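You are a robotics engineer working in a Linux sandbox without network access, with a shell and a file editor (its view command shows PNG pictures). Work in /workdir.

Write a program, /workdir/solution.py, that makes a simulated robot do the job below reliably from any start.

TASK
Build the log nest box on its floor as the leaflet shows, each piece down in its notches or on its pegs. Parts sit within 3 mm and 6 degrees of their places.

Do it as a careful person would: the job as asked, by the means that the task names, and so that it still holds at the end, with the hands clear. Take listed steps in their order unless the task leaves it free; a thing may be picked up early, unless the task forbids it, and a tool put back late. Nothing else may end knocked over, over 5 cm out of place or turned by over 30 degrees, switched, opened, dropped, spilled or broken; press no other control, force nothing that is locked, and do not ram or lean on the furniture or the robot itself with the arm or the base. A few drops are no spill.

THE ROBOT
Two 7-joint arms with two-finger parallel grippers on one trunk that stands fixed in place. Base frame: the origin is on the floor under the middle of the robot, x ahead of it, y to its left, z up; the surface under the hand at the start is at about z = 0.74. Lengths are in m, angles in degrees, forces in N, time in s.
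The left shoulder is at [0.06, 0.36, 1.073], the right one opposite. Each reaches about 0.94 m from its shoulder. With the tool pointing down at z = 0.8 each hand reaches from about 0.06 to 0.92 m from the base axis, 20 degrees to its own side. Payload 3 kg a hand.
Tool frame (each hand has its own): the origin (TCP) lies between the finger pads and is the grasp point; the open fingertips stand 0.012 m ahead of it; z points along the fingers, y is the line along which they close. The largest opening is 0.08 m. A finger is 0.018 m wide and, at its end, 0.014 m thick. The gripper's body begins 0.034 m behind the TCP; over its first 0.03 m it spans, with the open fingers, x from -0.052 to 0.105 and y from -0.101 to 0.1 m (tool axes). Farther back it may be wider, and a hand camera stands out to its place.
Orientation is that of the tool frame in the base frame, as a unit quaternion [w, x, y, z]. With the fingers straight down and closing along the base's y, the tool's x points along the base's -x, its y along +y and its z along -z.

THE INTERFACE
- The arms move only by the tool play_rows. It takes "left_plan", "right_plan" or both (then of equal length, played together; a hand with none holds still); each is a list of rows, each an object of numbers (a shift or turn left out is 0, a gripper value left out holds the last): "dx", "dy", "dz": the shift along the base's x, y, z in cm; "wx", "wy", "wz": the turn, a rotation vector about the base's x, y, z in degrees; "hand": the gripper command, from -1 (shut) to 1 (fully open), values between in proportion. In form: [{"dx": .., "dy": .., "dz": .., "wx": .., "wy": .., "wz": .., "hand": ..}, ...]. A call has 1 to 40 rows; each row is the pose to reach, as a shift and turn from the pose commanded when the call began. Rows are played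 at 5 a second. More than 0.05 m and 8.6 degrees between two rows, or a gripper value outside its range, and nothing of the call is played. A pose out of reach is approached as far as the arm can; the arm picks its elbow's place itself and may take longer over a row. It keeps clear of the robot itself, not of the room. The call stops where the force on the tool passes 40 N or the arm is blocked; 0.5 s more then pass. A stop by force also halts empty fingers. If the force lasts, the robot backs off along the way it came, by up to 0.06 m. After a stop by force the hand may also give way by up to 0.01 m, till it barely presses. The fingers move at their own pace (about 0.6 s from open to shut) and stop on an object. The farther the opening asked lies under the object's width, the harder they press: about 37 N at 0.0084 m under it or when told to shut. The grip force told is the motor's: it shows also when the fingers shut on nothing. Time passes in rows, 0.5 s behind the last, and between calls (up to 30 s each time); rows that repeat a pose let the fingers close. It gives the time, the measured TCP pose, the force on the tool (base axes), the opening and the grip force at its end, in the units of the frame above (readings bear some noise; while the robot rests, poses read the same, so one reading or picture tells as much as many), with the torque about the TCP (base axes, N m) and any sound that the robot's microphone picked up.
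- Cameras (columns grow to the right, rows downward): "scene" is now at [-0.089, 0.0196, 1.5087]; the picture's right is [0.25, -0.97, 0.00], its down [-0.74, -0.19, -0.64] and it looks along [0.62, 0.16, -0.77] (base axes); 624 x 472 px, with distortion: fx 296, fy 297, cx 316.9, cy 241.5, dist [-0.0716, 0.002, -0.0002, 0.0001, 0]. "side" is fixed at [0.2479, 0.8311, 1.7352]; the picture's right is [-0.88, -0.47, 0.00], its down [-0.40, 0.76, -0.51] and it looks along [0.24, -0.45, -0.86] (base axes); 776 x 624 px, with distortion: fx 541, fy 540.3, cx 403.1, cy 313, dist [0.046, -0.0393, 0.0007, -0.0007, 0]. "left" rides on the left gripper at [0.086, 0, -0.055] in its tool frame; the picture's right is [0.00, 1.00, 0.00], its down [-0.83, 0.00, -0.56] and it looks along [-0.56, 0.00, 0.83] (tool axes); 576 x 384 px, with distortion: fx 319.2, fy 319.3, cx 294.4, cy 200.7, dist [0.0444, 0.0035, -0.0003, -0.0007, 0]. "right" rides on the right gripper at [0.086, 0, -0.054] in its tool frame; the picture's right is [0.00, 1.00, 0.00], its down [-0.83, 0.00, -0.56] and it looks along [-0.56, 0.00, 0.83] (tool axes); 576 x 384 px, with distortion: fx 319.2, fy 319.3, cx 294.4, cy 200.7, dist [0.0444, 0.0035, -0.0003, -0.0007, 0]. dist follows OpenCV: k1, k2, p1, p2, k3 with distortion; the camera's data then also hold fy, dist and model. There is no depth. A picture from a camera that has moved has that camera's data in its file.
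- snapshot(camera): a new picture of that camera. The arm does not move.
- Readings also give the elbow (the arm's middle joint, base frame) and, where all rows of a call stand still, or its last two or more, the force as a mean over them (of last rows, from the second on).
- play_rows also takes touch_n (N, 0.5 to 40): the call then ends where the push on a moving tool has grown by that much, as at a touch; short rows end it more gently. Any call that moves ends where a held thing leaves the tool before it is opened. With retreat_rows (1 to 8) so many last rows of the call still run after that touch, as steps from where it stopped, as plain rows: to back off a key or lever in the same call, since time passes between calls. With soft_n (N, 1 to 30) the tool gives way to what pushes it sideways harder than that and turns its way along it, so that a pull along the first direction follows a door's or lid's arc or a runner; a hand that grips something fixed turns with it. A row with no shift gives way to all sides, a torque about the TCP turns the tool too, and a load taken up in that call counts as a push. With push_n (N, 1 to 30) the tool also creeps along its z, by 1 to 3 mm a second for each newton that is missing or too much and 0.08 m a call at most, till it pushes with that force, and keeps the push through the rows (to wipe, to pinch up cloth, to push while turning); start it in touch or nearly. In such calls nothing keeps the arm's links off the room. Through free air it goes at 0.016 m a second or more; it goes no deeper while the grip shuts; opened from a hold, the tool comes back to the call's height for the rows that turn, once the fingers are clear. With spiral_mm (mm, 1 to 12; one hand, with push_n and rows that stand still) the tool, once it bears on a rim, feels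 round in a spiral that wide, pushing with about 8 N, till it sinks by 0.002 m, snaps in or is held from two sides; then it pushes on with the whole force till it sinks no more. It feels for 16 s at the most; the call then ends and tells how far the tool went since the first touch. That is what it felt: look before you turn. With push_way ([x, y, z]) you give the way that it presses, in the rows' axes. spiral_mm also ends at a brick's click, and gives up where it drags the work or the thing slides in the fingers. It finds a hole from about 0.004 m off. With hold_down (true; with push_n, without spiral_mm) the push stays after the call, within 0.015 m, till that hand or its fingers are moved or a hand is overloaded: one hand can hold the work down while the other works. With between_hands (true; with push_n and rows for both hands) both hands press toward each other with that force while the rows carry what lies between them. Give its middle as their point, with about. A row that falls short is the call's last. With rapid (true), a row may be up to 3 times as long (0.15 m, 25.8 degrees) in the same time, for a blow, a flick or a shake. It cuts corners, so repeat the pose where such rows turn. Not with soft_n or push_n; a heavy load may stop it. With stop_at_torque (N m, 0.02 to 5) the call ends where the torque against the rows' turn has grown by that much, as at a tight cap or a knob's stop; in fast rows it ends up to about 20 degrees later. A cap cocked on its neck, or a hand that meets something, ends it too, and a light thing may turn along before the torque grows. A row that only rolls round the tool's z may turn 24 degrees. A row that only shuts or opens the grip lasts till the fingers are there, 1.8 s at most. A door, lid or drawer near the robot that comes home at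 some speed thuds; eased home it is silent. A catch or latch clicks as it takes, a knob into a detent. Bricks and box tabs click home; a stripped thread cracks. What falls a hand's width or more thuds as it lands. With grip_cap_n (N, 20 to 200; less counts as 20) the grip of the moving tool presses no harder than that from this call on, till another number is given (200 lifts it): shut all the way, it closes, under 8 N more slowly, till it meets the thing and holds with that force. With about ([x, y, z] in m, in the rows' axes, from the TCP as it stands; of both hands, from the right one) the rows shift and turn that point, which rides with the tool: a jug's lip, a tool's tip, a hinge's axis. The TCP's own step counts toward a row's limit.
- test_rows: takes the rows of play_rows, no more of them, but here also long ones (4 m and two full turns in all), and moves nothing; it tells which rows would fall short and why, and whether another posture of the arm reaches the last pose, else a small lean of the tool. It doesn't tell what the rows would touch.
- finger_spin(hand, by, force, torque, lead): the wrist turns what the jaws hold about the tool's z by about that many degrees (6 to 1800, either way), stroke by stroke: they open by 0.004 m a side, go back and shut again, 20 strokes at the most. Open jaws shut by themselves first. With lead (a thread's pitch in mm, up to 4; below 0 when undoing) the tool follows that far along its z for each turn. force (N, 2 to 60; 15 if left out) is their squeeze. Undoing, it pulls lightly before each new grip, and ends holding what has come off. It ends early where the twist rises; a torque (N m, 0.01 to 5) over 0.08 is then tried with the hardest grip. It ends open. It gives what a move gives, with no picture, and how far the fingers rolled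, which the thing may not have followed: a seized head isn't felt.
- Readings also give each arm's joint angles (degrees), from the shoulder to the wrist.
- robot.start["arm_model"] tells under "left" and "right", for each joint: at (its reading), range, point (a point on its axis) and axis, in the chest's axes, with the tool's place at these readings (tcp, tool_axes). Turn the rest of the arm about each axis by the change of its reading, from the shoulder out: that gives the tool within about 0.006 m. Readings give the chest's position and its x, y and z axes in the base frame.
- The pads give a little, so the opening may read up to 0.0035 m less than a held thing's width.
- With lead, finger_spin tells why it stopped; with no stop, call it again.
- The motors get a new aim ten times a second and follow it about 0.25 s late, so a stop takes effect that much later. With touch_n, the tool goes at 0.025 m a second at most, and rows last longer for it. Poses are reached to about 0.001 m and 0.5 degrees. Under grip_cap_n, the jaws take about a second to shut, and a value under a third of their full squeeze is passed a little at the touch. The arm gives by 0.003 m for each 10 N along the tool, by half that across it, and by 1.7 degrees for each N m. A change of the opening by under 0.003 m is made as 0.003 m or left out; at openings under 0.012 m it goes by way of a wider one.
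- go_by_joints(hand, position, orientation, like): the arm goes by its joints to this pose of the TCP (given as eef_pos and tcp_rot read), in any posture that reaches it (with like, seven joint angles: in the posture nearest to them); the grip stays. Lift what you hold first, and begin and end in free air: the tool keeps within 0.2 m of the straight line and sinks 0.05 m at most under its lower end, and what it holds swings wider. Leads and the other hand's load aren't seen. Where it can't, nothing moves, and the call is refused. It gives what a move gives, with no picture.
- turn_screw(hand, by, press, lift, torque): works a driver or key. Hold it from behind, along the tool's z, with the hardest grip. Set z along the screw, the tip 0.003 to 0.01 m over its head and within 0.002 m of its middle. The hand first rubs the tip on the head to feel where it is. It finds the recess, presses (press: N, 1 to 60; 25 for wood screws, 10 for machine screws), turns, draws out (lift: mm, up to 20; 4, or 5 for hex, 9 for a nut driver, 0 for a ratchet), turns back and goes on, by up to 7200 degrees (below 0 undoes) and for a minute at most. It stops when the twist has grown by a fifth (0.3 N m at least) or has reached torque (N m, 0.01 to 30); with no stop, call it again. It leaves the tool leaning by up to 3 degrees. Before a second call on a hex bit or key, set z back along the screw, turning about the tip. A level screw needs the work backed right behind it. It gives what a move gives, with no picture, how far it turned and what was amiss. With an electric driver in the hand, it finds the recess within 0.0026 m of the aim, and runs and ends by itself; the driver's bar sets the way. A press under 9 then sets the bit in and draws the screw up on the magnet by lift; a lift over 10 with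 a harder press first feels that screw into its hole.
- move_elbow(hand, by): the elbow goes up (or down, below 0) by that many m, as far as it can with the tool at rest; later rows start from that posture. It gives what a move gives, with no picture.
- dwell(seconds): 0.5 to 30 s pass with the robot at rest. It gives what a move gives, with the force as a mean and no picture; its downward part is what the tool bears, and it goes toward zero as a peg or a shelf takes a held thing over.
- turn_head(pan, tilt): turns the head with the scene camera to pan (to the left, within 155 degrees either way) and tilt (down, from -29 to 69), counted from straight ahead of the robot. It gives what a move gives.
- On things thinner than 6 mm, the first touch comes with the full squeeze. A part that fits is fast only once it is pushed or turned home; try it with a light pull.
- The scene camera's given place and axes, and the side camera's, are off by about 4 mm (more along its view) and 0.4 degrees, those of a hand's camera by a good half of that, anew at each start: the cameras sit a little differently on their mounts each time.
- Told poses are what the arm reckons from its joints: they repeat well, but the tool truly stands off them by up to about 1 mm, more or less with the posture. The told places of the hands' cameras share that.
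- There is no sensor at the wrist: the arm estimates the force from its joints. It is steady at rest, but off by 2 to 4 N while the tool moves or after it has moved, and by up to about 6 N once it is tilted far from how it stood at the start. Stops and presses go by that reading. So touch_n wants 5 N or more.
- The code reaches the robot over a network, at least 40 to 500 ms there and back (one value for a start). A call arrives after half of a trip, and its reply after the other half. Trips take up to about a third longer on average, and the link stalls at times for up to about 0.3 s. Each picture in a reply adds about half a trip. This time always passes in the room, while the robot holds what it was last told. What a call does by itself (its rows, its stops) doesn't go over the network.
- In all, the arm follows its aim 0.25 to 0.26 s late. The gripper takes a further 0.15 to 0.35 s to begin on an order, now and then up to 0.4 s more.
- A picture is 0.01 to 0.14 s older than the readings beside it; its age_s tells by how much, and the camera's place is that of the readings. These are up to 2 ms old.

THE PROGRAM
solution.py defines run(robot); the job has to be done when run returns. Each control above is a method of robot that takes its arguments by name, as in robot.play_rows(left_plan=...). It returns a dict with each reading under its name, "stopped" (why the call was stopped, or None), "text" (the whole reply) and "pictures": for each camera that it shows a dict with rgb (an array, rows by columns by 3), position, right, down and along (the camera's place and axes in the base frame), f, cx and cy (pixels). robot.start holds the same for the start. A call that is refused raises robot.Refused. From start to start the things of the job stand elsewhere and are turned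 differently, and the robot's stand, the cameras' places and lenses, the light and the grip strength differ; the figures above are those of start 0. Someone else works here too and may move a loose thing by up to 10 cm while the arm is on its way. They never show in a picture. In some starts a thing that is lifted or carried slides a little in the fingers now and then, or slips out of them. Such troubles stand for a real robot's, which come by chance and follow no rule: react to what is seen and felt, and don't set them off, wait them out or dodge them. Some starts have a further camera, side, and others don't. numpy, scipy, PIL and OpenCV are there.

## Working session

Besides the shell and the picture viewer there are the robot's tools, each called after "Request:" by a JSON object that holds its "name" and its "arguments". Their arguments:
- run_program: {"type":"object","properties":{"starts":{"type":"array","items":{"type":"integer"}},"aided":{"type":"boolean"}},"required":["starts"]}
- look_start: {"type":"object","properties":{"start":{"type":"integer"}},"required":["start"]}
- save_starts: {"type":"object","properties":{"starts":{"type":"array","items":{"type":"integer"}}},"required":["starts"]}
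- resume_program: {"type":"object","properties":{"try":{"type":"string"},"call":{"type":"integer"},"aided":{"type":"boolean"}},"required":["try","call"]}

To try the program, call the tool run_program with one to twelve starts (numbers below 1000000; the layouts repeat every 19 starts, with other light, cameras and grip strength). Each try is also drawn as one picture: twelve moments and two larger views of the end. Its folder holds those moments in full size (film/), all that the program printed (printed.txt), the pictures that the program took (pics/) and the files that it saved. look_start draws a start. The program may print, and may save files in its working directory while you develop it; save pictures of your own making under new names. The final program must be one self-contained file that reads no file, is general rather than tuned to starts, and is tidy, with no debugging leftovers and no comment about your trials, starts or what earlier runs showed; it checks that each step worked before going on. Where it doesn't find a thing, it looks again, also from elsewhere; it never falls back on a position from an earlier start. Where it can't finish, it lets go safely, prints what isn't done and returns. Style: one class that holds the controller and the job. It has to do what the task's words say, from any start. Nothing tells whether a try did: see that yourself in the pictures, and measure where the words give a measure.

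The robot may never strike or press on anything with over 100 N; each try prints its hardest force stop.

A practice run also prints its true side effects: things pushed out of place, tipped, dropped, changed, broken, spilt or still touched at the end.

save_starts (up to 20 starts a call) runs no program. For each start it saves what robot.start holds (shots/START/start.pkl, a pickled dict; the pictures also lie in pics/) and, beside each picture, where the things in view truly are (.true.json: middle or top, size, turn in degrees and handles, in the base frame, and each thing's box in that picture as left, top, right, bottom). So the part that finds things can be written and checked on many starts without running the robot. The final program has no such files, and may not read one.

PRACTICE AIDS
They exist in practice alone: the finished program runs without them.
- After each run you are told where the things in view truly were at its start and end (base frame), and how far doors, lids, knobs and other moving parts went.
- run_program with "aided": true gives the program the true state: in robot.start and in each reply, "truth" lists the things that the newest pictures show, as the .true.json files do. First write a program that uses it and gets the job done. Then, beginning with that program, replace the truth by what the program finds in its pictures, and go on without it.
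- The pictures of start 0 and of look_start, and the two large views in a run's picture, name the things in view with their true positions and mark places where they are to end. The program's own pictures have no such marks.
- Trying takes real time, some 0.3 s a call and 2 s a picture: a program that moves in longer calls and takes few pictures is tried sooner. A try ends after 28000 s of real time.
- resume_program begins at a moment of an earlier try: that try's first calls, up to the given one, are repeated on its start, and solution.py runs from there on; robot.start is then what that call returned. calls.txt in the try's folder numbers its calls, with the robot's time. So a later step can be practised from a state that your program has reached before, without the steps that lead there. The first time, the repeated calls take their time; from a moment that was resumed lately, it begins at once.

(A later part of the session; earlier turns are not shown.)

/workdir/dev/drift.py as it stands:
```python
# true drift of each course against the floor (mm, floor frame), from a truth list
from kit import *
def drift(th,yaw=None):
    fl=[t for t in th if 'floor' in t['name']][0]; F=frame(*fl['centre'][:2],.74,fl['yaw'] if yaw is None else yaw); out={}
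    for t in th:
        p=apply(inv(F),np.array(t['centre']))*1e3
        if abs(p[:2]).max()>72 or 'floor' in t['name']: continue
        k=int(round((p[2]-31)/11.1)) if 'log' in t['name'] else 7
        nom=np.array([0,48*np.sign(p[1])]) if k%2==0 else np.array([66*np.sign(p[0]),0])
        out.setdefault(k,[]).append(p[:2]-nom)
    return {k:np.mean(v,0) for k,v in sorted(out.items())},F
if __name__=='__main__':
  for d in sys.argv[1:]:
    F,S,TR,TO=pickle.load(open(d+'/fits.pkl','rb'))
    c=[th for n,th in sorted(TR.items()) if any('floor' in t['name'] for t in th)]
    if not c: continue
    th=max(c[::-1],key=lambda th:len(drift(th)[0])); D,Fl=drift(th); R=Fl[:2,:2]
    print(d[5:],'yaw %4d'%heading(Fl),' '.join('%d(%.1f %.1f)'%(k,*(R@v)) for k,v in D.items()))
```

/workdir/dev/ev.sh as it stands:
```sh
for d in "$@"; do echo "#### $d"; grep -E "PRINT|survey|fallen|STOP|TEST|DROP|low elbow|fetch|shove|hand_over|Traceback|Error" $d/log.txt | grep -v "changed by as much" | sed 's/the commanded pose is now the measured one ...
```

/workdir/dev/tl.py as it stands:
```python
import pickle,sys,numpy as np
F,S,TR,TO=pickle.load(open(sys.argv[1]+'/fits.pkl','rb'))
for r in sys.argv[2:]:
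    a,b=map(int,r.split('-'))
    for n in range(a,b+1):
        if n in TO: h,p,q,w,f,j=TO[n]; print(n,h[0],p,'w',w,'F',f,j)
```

View /workdir/v/a.png

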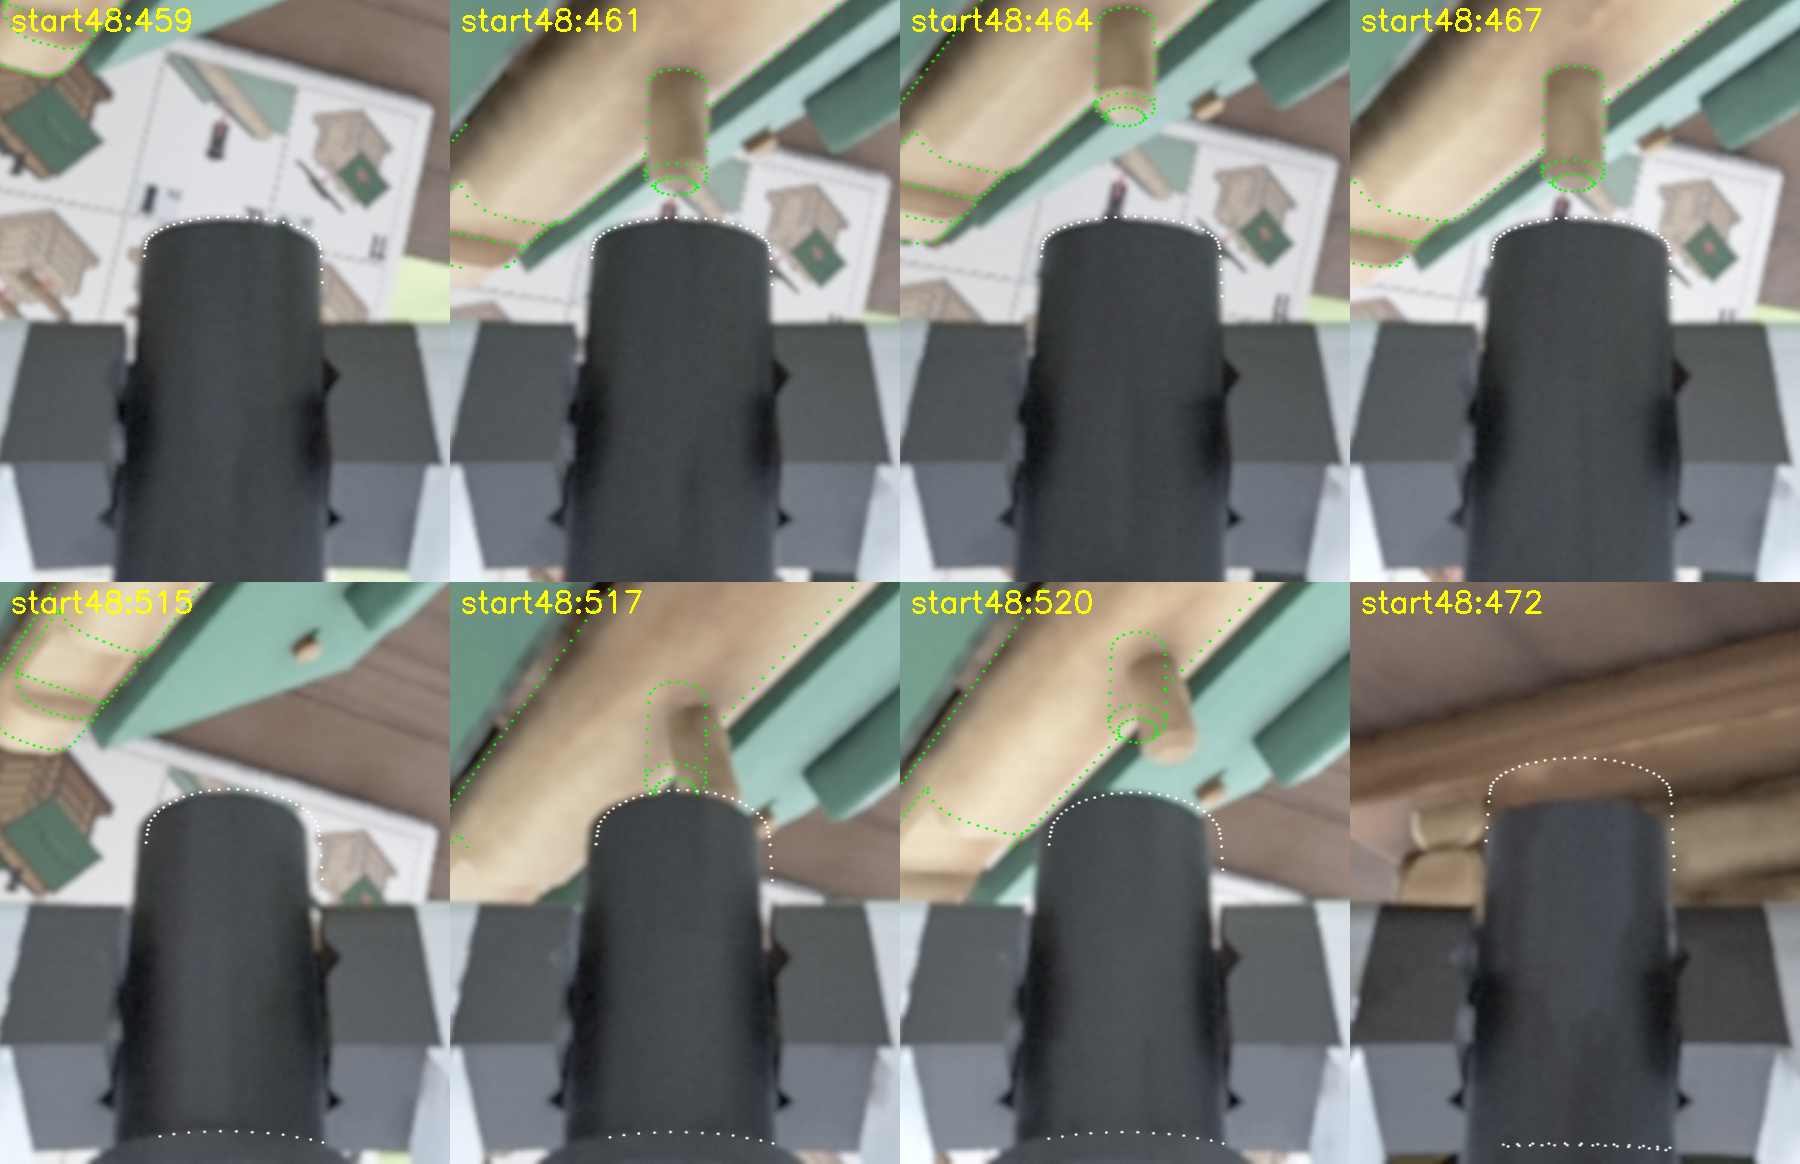

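```bash
cd /workdir && bash dev/ev.sh runs/027_start{45,52,53,55,70}; grep -B16 "does not go down" runs/027_start70/log.txt | cut -c1-150; grep -B4 -A1 "Piece 3" runs/027_start53/log.txt | cut -c1-250; python dev/tl.py runs/027_start53 69-75; python dev/t25.py runs/027_start{48,70,55,53}; for r in runs/027_*; do echo $r $(grep PLUMB $r/log.txt | sed 's/.*stray//'); done
```

```text
#### runs/027_start45
[39 86s] survey house 0 [0.83 0.83 0.83 0.84] 20s
[115 254s] PRINT Piece 6: the left hand met something.
[146 296s] survey house 5 [0.81 0.84 0.86 0.86] 15s
[280 596s] == step 14 fetch left long log [0.681 0.452] -> [0.576 0.428] cost 13.7 open 38 grip [85. 0. 4.5 0. 0. 0. ] 2s
[411 873s] PRINT The nest box is built.
#### runs/027_start52
[39 82s] survey house 0 [0.84 0.89 0.89 0.9 ] 19s
[204 439s] PRINT Piece 11: a chimney is no longer where it was.
[233 479s] survey house 10 [0.85 0.85 0.87 0.91] 24s
[233 479s] fallen chimney [ 629.1 -153.9 750.1 -79.3 56.9 85.1] lying 0.85
[402 858s] PRINT The nest box is built.
#### runs/027_start53
[39 91s] survey house 0 [0.84 0.85 0.86 0.86] 20s
[73 177s] PRINT Piece 3: the right fingers did not close on their part.
[105 227s] survey house 2 [0.84 0.85 0.85 0.86] 17s
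[371 855s] STOP left stopped in row 1 (left hand): the force on the tool passed its limit at 40 N ; [0.4993, 0.6231, 0.76] [0.4, 1.1, 2.5] 0.0136 {}
[406 938s] PRINT The nest box is built.
#### runs/027_start55
[39 90s] survey house 0 [0.85 0.87 0.89 0.89] 20s
[58 137s] PRINT Piece 2: the left fingers did not close on their part.
[89 184s] survey house 1 [0.86 0.87 0.88 0.89] 19s
[89 184s] fallen long log [579.2 333.5 750.7 70.5 67.4 67.4] lying 0.89
[91 207s] == step 2 hand_over left long log [0.579 0.334] -> [0.46 0. ] cost 2.6 open 32 grip [-18. 4.5 0. -90. 0. 0. ] 1s
[107 254s] STOP right stopped in row 20 (right hand): the held thing left the tool; [0.6479, -0.4678, 0.8273] [-1.8, 0.2, -2.6] 0.0 {'heard': 'thud'}
[107 254s] PRINT Piece 2: the long log left the fingers.
[137 297s] survey house 1 [0.87 0.89 0.9 0.9 ] 18s
[455 1067s] PRINT The nest box is built.
#### runs/027_start70
[39 84s] survey house 0 [0.81 0.82 0.82 0.83] 21s
[226 472s] == step 13 fetch left long log [0.584 0.436] -> [0.672 0.452] cost 13.3 open 38 grip [85. 0. 4.5 0. 0. 0. ] 2s
[279 580s] STOP left stopped in row 5 (left hand): the held thing left the tool; [0.5689, -0.0628, 0.9143] [1.4, -0.7, 1.2] 0.0 {'heard': 'thud'}
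[279 580s] PRINT Piece 15: the gable left the fingers.
[308 620s] survey house 14 [0.83 0.83 0.84 0.86] 13s
[341 698s] PRINT Piece 16: the gable does not go down.
[382 756s] survey house 15 [0.83 0.84 0.85 0.87] 13s
[418 848s] == step 18 fetch left roof [0.793 0.202] -> [0.696 0.428] cost 3.4 open 30 grip [ 0. 0. 19.5 0. 0. 0. ] 1s
[423 861s] STOP left stopped in row 5 (left hand): the held thing left the tool; [0.7929, 0.2036, 0.8083] [-0.1, 0.6, 1.0] 0.0 {}
[423 861s] PRINT Piece 18: the roof left the fingers.
[454 903s] survey house 17 [0.83 0.84 0.86] 14s
[456 920s] == step 18 fetch left roof [0.792 0.202] -> [0.696 0.428] cost 7.5 open 30 grip [ 0. 0. 19.5 0. 0. 0. ] 1s
[522 1067s] PRINT The nest box is built.
[325 667s] == step 16 build_in right gable [ 0.73  -0.229] -> [0.621 0.254] cost 10.5 open 38 grip [ -1.    0.   53.5   0.  -22.    0. ] 0s
[327 673s]    fit gable [ 0.8 -0.4  0.3 -0.  -0.  -0.1] like 0.88 agr 0.78 amt 162 
[332 685s]    search gable [ 2.6  0.4 -0.1 -0.3 -4.4 -0.1] agr 0.82
[332 685s]    fit floor [ 0.   0.7  0.8  0.   0.  -0. ] like 0.42 agr 0.77 amt 384 
[334 687s]    search gable [ 6.1  0.3 -7.6 -0.  -1.5 -0.3] agr 0.65
[334 687s]    fit floor [-0.1 -0.3  0.5  0.1  0.  -0.4] like 0.59 agr 0.73 amt 506 
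[335 690s] STOP right stopped in row 10 (right hand): the force on the tool changed by as much as was asked; the commanded pose now lies on the row's 
[335 690s]    lower short 10.00 dF [-0.2  0.9  3.2] w 0.0212 err [-0.8  0.1 10.   0.   0.1  0.1]
[337 691s]    search gable [ 8.4  0.3 -3.5 -0.  -5.7 -0.3] agr 0.55
[337 691s]    fit floor [-0.4 -0.7 -0.1  0.   0.   0.2] like 0.60 agr 0.71 amt 473 
[338 694s] STOP right stopped in row 10 (right hand): the force on the tool changed by as much as was asked; the commanded pose now lies on the row's 
[338 694s]    lower short 14.50 dF [ 0.3 -0.8  0.7] w 0.0212 err [ 1.1  0.1 14.5  0.  -0.6 -0. ]
[340 695s]    search gable [ 0.1 -0.4 -1.2  0.4 -3.1  0.6] agr 0.32
[340 695s]    fit floor [0.2 0.3 0.1 0.  0.  0.1] like 0.55 agr 0.74 amt 541 
[341 698s] STOP right stopped in row 7 (right hand): the force on the tool changed by as much as was asked; the commanded pose now lies on the row's l
[341 698s]    lower short 17.25 dF [-1.5 -1.2  2. ] w 0.0212 err [ 0.9  0.1 17.2  0.4 -0.2  0.1]
[341 698s] PRINT Piece 16: the gable does not go down.
[67 156s]    fit floor [ 0.2  0.2 -0.2 -0.  -0.   0.1] like 0.73 agr 0.77 amt 680 
[67 156s]    fit long log [-1.4 -0.2  2.2 -0.   1.  -0. ] like 0.75 agr 0.80 amt 273 rolled 0.61
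[69 165s] == step 3 build_in right short log [ 0.548 -0.075] -> [0.568 0.122] cost 6.8 open 38 grip [-3.   0.   4.5  0.   0.   0. ] 4s
[71 170s]    fit short log [ 0.2 -0.1  0.3 -0.  -0.  -0.1] like 0.89 agr 0.89 amt 274 rolled 0.68
[73 177s] PRINT Piece 3: the right fingers did not close on their part.
[105 227s] survey from 75 house 2 {'gable': 2, 'roof': 2, 'long log': 6, 'short log': 6, 'ridge': 1, 'chimney': 1} [0.84 0.85 0.85 0.86] 17s
70 r [0.5478, -0.0786, 0.8461] w 0.0384 F [0.7, -1.8, 0.2] [9.1, 24.4, 20.3, 124.3, -14.6, 33.4, -50.2]
72 r [0.5485, -0.0785, 0.7554] w 0.0384 F [-1.3, -0.6, 1.4] [13.7, 36.6, 14.4, 121.0, -21.3, 24.8, -45.2]
73 r [0.5484, -0.0785, 0.7554] w 0.0 F [-1.0, -0.5, 1.3] [13.7, 36.6, 14.4, 121.0, -21.3, 24.8, -45.2]
74 r [0.5484, -0.0785, 0.7554] w 0.0381 F [-1.1, -0.6, 1.2] [13.7, 36.6, 14.4, 121.0, -21.3, 24.8, -45.2]
75 r [0.5481, -0.0783, 0.8456] w 0.0381 F [-1.5, -1.4, 0.3] [9.3, 24.6, 20.2, 124.1, -15.4, 33.7, -49.4]
runs/027_start48 4 views; floor yaw 177 floor agr 0.82 273
   long log  [0.2 0.8 0.5] |0.9| ang 0.4 tilt 0.4 agr 0.85 18
   long log  [-0.6  0.4 -0.2] |0.7| ang 0.1 tilt 0.1 agr 0.63 26
   gable     [-0.1  1.3 -1.3] |1.9| ang 0.7 tilt 0.7 agr 0.81 156
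   gable     [-0.1  0.9 -1.6] |1.9| ang 0.8 tilt 0.8 agr 0.73 173
   ridge     [-0.1  0.9 -0.3] |1.0| ang 0.9 tilt 0.9 agr 0.88 573
   roof      [ 0.4 -0.6 -1.1] |1.4| ang 0.3 tilt 0.2 agr 0.79 1005
   roof      [ 0.2  1.7 -0.9] |2.0| ang 0.4 tilt 0.4 agr 0.82 896
   chimney   [-0.   1.1 -0.6] |1.2| ang 0.5 tilt 0.5 agr 0.91 158
runs/027_start70 4 views; floor yaw 91 floor agr 0.88 229
   long log  [-2.2 -0.4  0.4] |2.3| ang 0.1 tilt 0.1 agr 0.57 6
   long log  [-2.2 -0.1  0.3] |2.2| ang 0.2 tilt 0.0 agr 0.87 5
   gable     [-1.  -0.4 -0.6] |1.3| ang 0.6 tilt 0.6 agr 0.58 137
   gable     [-0.9 -0.1 -2.6] |2.7| ang 1.4 tilt 1.3 agr 0.54 125
   ridge     [-1.4 -0.2 -0.2] |1.4| ang 0.2 tilt 0.2 agr 0.71 577
   roof      [-0.1 -1.5 -1. ] |1.8| ang 0.4 tilt 0.3 agr 0.80 868
   roof      [-2.2  0.9 -1.3] |2.7| ang 0.6 tilt 0.6 agr 0.81 980
   chimney   [-1.6  0.1 -0.5] |1.7| ang 0.4 tilt 0.4 agr 0.83 157
runs/027_start55 4 views; floor yaw 7 floor agr 0.79 301
   long log  [-0.1  0.2  0.6] |0.6| ang 0.4 tilt 0.4 agr 0.79 34
   long log  [-0.6 -0.4  0.4] |0.8| ang 0.4 tilt 0.2 agr 0.75 23
   gable     [-0.7 -0.6 -0.6] |1.1| ang 0.4 tilt 0.3 agr 0.76 180
   gable     [-0.4 -0.  -1.2] |1.3| ang 0.8 tilt 0.7 agr 0.76 159
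   ridge     [-0.6 -0.5 -0.5] |1.0| ang 1.5 tilt 1.5 agr 0.92 581
   roof      [ 0.3 -1.5 -0.9] |1.8| ang 0.4 tilt 0.4 agr 0.83 883
   roof      [-0.5  1.1 -1.3] |1.8| ang 0.4 tilt 0.2 agr 0.85 1011
   chimney   [-0.6 -0.2 -0.6] |0.9| ang 0.4 tilt 0.2 agr 0.93 158
runs/027_start53 4 views; floor yaw 162 floor agr 0.90 262
   long log  [-0.1  0.6  0.3] |0.7| ang 0.6 tilt 0.6 agr 0.64 18
   long log  [-0.1  2.5  1.5] |2.9| ang 0.3 tilt 0.2 agr 0.91 47
   gable     [ 0.2  0.7 -1. ] |1.2| ang 0.2 tilt 0.2 agr 0.69 157
   gable     [-0.1  1.3 -1.6] |2.1| ang 1.0 tilt 1.0 agr 0.66 177
   ridge     [ 0.3  1.  -0.2] |1.0| ang 0.8 tilt 0.8 agr 0.85 584
   roof      [-0.3 -0.4 -0.8] |1.0| ang 0.3 tilt 0.1 agr 0.75 1018
   roof      [-0.6  1.7 -0.9] |2.0| ang 0.3 tilt 0.2 agr 0.82 925
   chimney   [ 0.3  1.1 -0.9] |1.5| ang 0.5 tilt 0.5 agr 0.87 146
runs/027_start45 [ 0.3 -0.04] [ 0.22 -0.39] [-0.01 -0.13] [ 0.43 -0.26] [-0.2 -0.29] [-0.47 0.35]
runs/027_start47
runs/027_start48 [ 0.59 -0.49] [0.71 0.04] [ 0.04 -0.22] [0.65 0.04] [0.07 0.28] [0.23 0. ]
runs/027_start50 [ 0.46 -0.1 ] [0.5 0.46] [ 0.35 -0.14] [0.19 0.36] [ 0.16 -0.33] [ 0. -0.1]
runs/027_start52 [ 0.6 -0.27] [ 0.18 -0.06] [ 0.11 -0.18] [ 0.23 -0.34] [-0.17 0.19] [-0.25 0.11]
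runs/027_start53 [0.28 0.32] [-0.31 0.17] [0.41 0.46] [ 0.26 -0.19] [0.25 0.34] [0.02 0.32]
runs/027_start54 [0.49 0.05] [-0.02 -0.4 ] [0.57 0.18] [-0.22 0.58] [ 0.09 -0.35] [-0.67 -0.1 ]
runs/027_start55 [ 0.46 -0.24] [0.02 0.05] [ 0.44 -0.5 ] [0.74 0.1 ] [ 0.18 -0.26] [-0.52 0.05]
runs/027_start70 [0.18 0.07] [ 0.5 -0.46] [-0.09 -0.04] [-0.04 0.09] [-0.05 0.29] [0.01 0.13]
```

```bash
cd /workdir; ls; wc -l src/*.py; cat src/a_shapes.py
```

```text
alltrue.txt
dev
exp
pics
runs
shots
solution.py
src
src_old1
src_old2
src_old3
start0
v
  256 src/a_shapes.py
  411 src/b_vision.py
  119 src/c_arm.py
  225 src/d_job.py
  521 src/e_job.py
  128 src/z_dev.py
 1660 total
"""Builds the log nest box of the leaflet with two arms and their hand cameras.

Poses are 4 x 4 matrices in the base frame, in metres; shapes are drawn in millimetres.
"""
from collections import Counter
from functools import cache, partial
from itertools import chain, islice, product
from types import SimpleNamespace as Record

import cv2
import numpy as np
from numpy.linalg import inv, norm
from scipy.ndimage import gaussian_filter1d
from scipy.spatial import ConvexHull
from scipy.spatial.transform import Rotation

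MM = 1e-3
TABLE = 0.74
HANDS = ("left", "right")


def changed(record, **fields):
    return Record(**{**vars(record), **fields})


def cheapest(records, count=None):
    return sorted(records, key=lambda record: record.cost)[:count]


def other_than(hand):
    return HANDS[hand == "left"]


# ---------------------------------------------------------------- poses

def frame(x=0.0, y=0.0, z=0.0, yaw=0.0, pitch=0.0, roll=0.0):
    pose = np.eye(4)
    pose[:3, :3] = Rotation.from_euler("ZYX", [yaw, pitch, roll], degrees=True).as_matrix()
    pose[:3, 3] = x, y, z
    return pose


def twist(motion):
    """The pose made of a shift and a rotation vector."""
    pose = frame(*motion[:3])
    pose[:3, :3] = Rotation.from_rotvec(motion[3:]).as_matrix()
    return pose


def untwist(pose):
    return np.r_[pose[:3, 3], Rotation.from_matrix(pose[:3, :3]).as_rotvec()]


def apply(pose, points):
    return points @ pose[:3, :3].T + pose[:3, 3]


def apart(a, b):
    """Distance and angle (degrees) between two poses."""
    motion = untwist(inv(a) @ b)
    return norm(motion[:3]), np.degrees(norm(motion[3:]))


def spread(x, y, z, roll, pitch, yaw):
    """How far a pose may be off along and about its own axes, from mm and degrees."""
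    return np.r_[np.multiply([x, y, z], MM), np.radians([roll, pitch, yaw])]


# ---------------------------------------------------------------- shapes

def box(x0, x1, y0, y1, z0, z1):
    return np.array([[[x0, y0, z], [x1, y0, z], [x1, y1, z], [x0, y1, z]] for z in (z0, z1)], float)


def lathe(*profile):
    angle = np.linspace(0, 2 * np.pi, 20, endpoint=False)
    return np.array([np.c_[r * np.cos(angle), r * np.sin(angle), 0 * angle + z] for r, z in profile])


def prism(section, half_depth):
    """An outline in x and z, drawn out along y."""
    return np.array([[(x, y, z) for x, z in section] for y in (-half_depth, half_depth)], float)


def peg(height):
    return lathe((3.75, 0), (3.75, height - 1.3), (2.5, height))


def log_body(length, notch, half=False):
    """Rings of a notched log along x, and the convex solids that fill it."""
    z = np.array([0, 3, 5.5, 7.5, 9, 10, 10.6, 10.9, 11])
    y = (11 ** 3 - z ** 3) ** (1 / 3)
    y, z = np.r_[y, -y[-2::-1]], np.r_[z, z[-2::-1]]
    if not half:
        y, z = np.r_[y, -y[1:-1]], np.r_[z, -z[1:-1]]
    cut = np.clip(z, -5.5, 5.5)
    flare, flat = abs(z - cut) * 2 / 5.5, 0 * z
    end = [(notch - 11.35 - flare, y, z), (notch - 11.35 + flat, y, cut), (notch + 11.35 + flat, y, cut),
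           (notch + 11.35 + flare, y, z), (length / 2 - 1.5 + flat, y, z), (length / 2 + flat, 0.86 * y, 0.86 * z)]
    end = np.transpose(end, (0, 2, 1))
    rings = np.concatenate([end[::-1] * [-1, 1, 1], end])
    coarse = rings[:, ::2]
    return rings, [coarse[[0, 2]], coarse[[3, 8]], coarse[[5, 6]], coarse[[9, 11]]]


def edge_samples(rings, step):
    """Points on the edges of a lofted body: place, direction and the normals of the two faces."""
    after = np.roll(rings, -1, axis=1)
    caps = [np.broadcast_to(np.cross(a, b).sum(0), rings[:1].shape)
            for a, b in ((after[0], rings[0]), (rings[-1], after[-1]))]
    faces = np.concatenate([caps[0], np.cross(after[:-1] - rings[1:], after[1:] - rings[:-1]), caps[1]])
    faces *= np.sign(caps[1][0, 0] @ (rings[-1] - rings[0]).mean(0))
    faces /= norm(faces, axis=2, keepdims=True) + 1e-9
    pairs = ((rings, rings[:-1]), (after, rings[1:]), (faces[:-1], faces[1:-1]),
             (faces[1:], np.roll(faces[1:-1], 1, axis=1)))
    start, end, one, other = (np.vstack([a.reshape(-1, 3), b.reshape(-1, 3)]) for a, b in pairs)
    length = norm(end - start, axis=1)
    real = (length > 1e-3) & (norm(one, axis=1) * norm(other, axis=1) > 0.5) & ((one * other).sum(1) < 0.99999)
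    count = np.ceil(length / step).astype(int) * real
    i = np.repeat(np.arange(len(count)), count)
    share = (np.arange(len(i)) - (count.cumsum() - count)[i] + 0.5) / count[i]
    along = (end - start)[i]
    return (start[i] + along * share[:, None]) * MM, along / count[i, None] * MM, one[i], other[i]


def make_shape(bodies, solids, step=2.5):
    """Edge samples for fitting, convex solids for hiding, and a cloud of surface points for clearances."""
    points, pieces, one, other = map(np.vstack, zip(*(edge_samples(rings, step) for rings in bodies)))
    low, high = points.min(0), points.max(0)
    hulls = [ConvexHull(s.reshape(-1, 3) * MM) for s in (box(*np.c_[low, high].ravel() / MM), *solids)]
    planes = [np.unique(hull.equations.round(7), axis=0) for hull in hulls]
    blend = np.array([(i, j, 30 - i - j) for i in range(31) for j in range(31 - i)]) / 30
    skin = np.vstack([points] + [(blend @ hull.points[hull.simplices]).reshape(-1, 3) for hull in hulls[1:]])
    _, sparse = np.unique(np.round(skin / (2.2 * step * MM)) @ [1e6, 1e3, 1], return_index=True)
    return Record(points=points, pieces=pieces, normals=(one, other), sharp=(one * other).sum(1) < 0.8,
                  low=low, high=high, bounds=planes[0], solids=planes[1:], cloud=skin[sparse])


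def make_shapes():
    long, long_solids = log_body(188, 66)
    short, short_solids = log_body(152, 48)
    spike = peg(14) + [0, 0, 11]

    board = box(-105, 105, -85, 85, 0, 20)
    sill, sill_solids = log_body(152, 48, half=True)
    sills = [[s[..., [1, 0, 2]] + [x, 0, 20] for x in (-66, 66)] for s in (sill, *sill_solids)]

    notch = [(34.4, 0), (36.65, 5.5), (59.35, 5.5), (61.6, 0)]
    side = notch + [(76, 0), (76, 12.7), (13.3, 61.6), (12.2, 61.6), (11.4, 56)]
    gable = prism(side + [(-x, z) for x, z in side[::-1]], 11)
    slope, pin = gable[:, [1, 2, 5, 6, 8]], apply(frame(52.7, 0, 30.8, pitch=38), peg(12.3))
    pins = [pin, pin * [-1, 1, 1]]

    panel = [box(-98, 98, -50, 50, 0, 6), box(-45, 45, -7, 7, 6, 19.5)]
    holes = [lathe((4.9, 0), (4.9, 6)) + [x, 0, 0] for x in (-66, 66)]
    chimney = lathe((10, 0), (10, 34), (12.5, 34.1), (12.5, 36), (0.3, 43.5))
    stand = prism([(0, 0), (125, 270), (250, 0)], 210)
    return {
        "floor": make_shape([board, *sills[0]], [board, *sum(sills[1:], [])]),
        "long log": make_shape([long], long_solids),
        "short log": make_shape([short], short_solids),
        "ridge": make_shape([long, spike], [*long_solids, spike]),
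        "gable": make_shape([gable, *pins], [gable[:, [0, 8, 9, 17]], slope, slope * [-1, 1, 1], *pins]),
        "roof": make_shape(panel + holes, panel),
        "chimney": make_shape([chimney], [chimney[:2], chimney[2:]], step=1.5),
        "leaflet": make_shape([stand], [stand], step=5),
    }


SHAPES = make_shapes()
LOGS = ("long log", "short log", "ridge")
UPRIGHT = frame()


def make_part(kind, pose):
    return Record(kind=kind, shape=SHAPES[kind], pose=pose)


@cache
def lies(kind):
    """The ways in which a part can lie on the table."""
    if kind == "chimney":
        return [UPRIGHT, frame(pitch=86), frame(pitch=-86)]
    return [UPRIGHT, frame(roll=90), frame(roll=-90)] if kind in (*LOGS, "gable") else [UPRIGHT]


def lie_of(part):
    return max(lies(part.kind), key=lambda lie: lie[2, :3] @ part.pose[2, :3])


def level(part):
    """The part's frame without its lie, so that z points up."""
    return part.pose @ inv(lie_of(part))


def heading(pose):
    return np.degrees(np.arctan2(pose[1, 0], pose[0, 0]))


def resting(kind, x, y, yaw, lie=UPRIGHT):
    """The pose of a part that lies on the table."""
    return frame(x, y, TABLE - (SHAPES[kind].points @ lie[2, :3]).min(), yaw) @ lie


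def settled(part):
    """The pose that the part would have if it lay flat on the table where it is."""
    return resting(part.kind, *part.pose[:2, 3], heading(level(part)), lie_of(part))


def askew(part):
    """Whether the part leans or lies on something else."""
    return norm(apply(part.pose - settled(part), part.shape.cloud), axis=1).mean() > 2.5 * MM


def cloud_of(parts):
    return np.vstack([np.zeros((0, 3))] + [apply(part.pose, part.shape.cloud) for part in parts])


def without(parts, *left_out):
    return [part for part in parts if all(part is not other for other in left_out)]


def distance(part, other):
    return norm((part.pose - other.pose)[:2, 3])


def core_of(shape):
    """Points a little way under a shape's surface."""
    return 0.8 * shape.cloud + 0.2 * shape.cloud.mean(0)


def clashes(part, others):
    """Whether a good share of the part lies within the others."""
    core = apply(part.pose, core_of(part.shape)[::3])
    inside = np.zeros(len(core), bool)
    for other in others:
        for solid in other.shape.solids if distance(part, other) < 0.4 else ():
            inside |= (apply(inv(other.pose), core) @ solid[:, :3].T + solid[:, 3] < 0).all(1)
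    return inside.mean() > 0.15


def leaflet_steps():
    """The pieces in the leaflet's order, each with its place in the floor's frame."""
    steps = []
    for course in range(7):
        z = (31.1 + 11.1 * course) * MM
        for side in (-1, 1):
            steps.append(("short log", frame(side * 66 * MM, 0, z, 90)) if course % 2 else
                         ("long log", frame(0, side * 48 * MM, z)))
    steps += [("gable", frame(side * 66 * MM, 0, 97.8 * MM, 90)) for side in (-1, 1)]
    steps += [("ridge", frame(z=159.4 * MM))]
    steps += [("roof", frame(0, side * 52.7 * MM, 128.7 * MM, roll=-side * 38)) for side in (-1, 1)]
    return steps + [("chimney", frame(z=170.4 * MM))]


STEPS = leaflet_steps()
```

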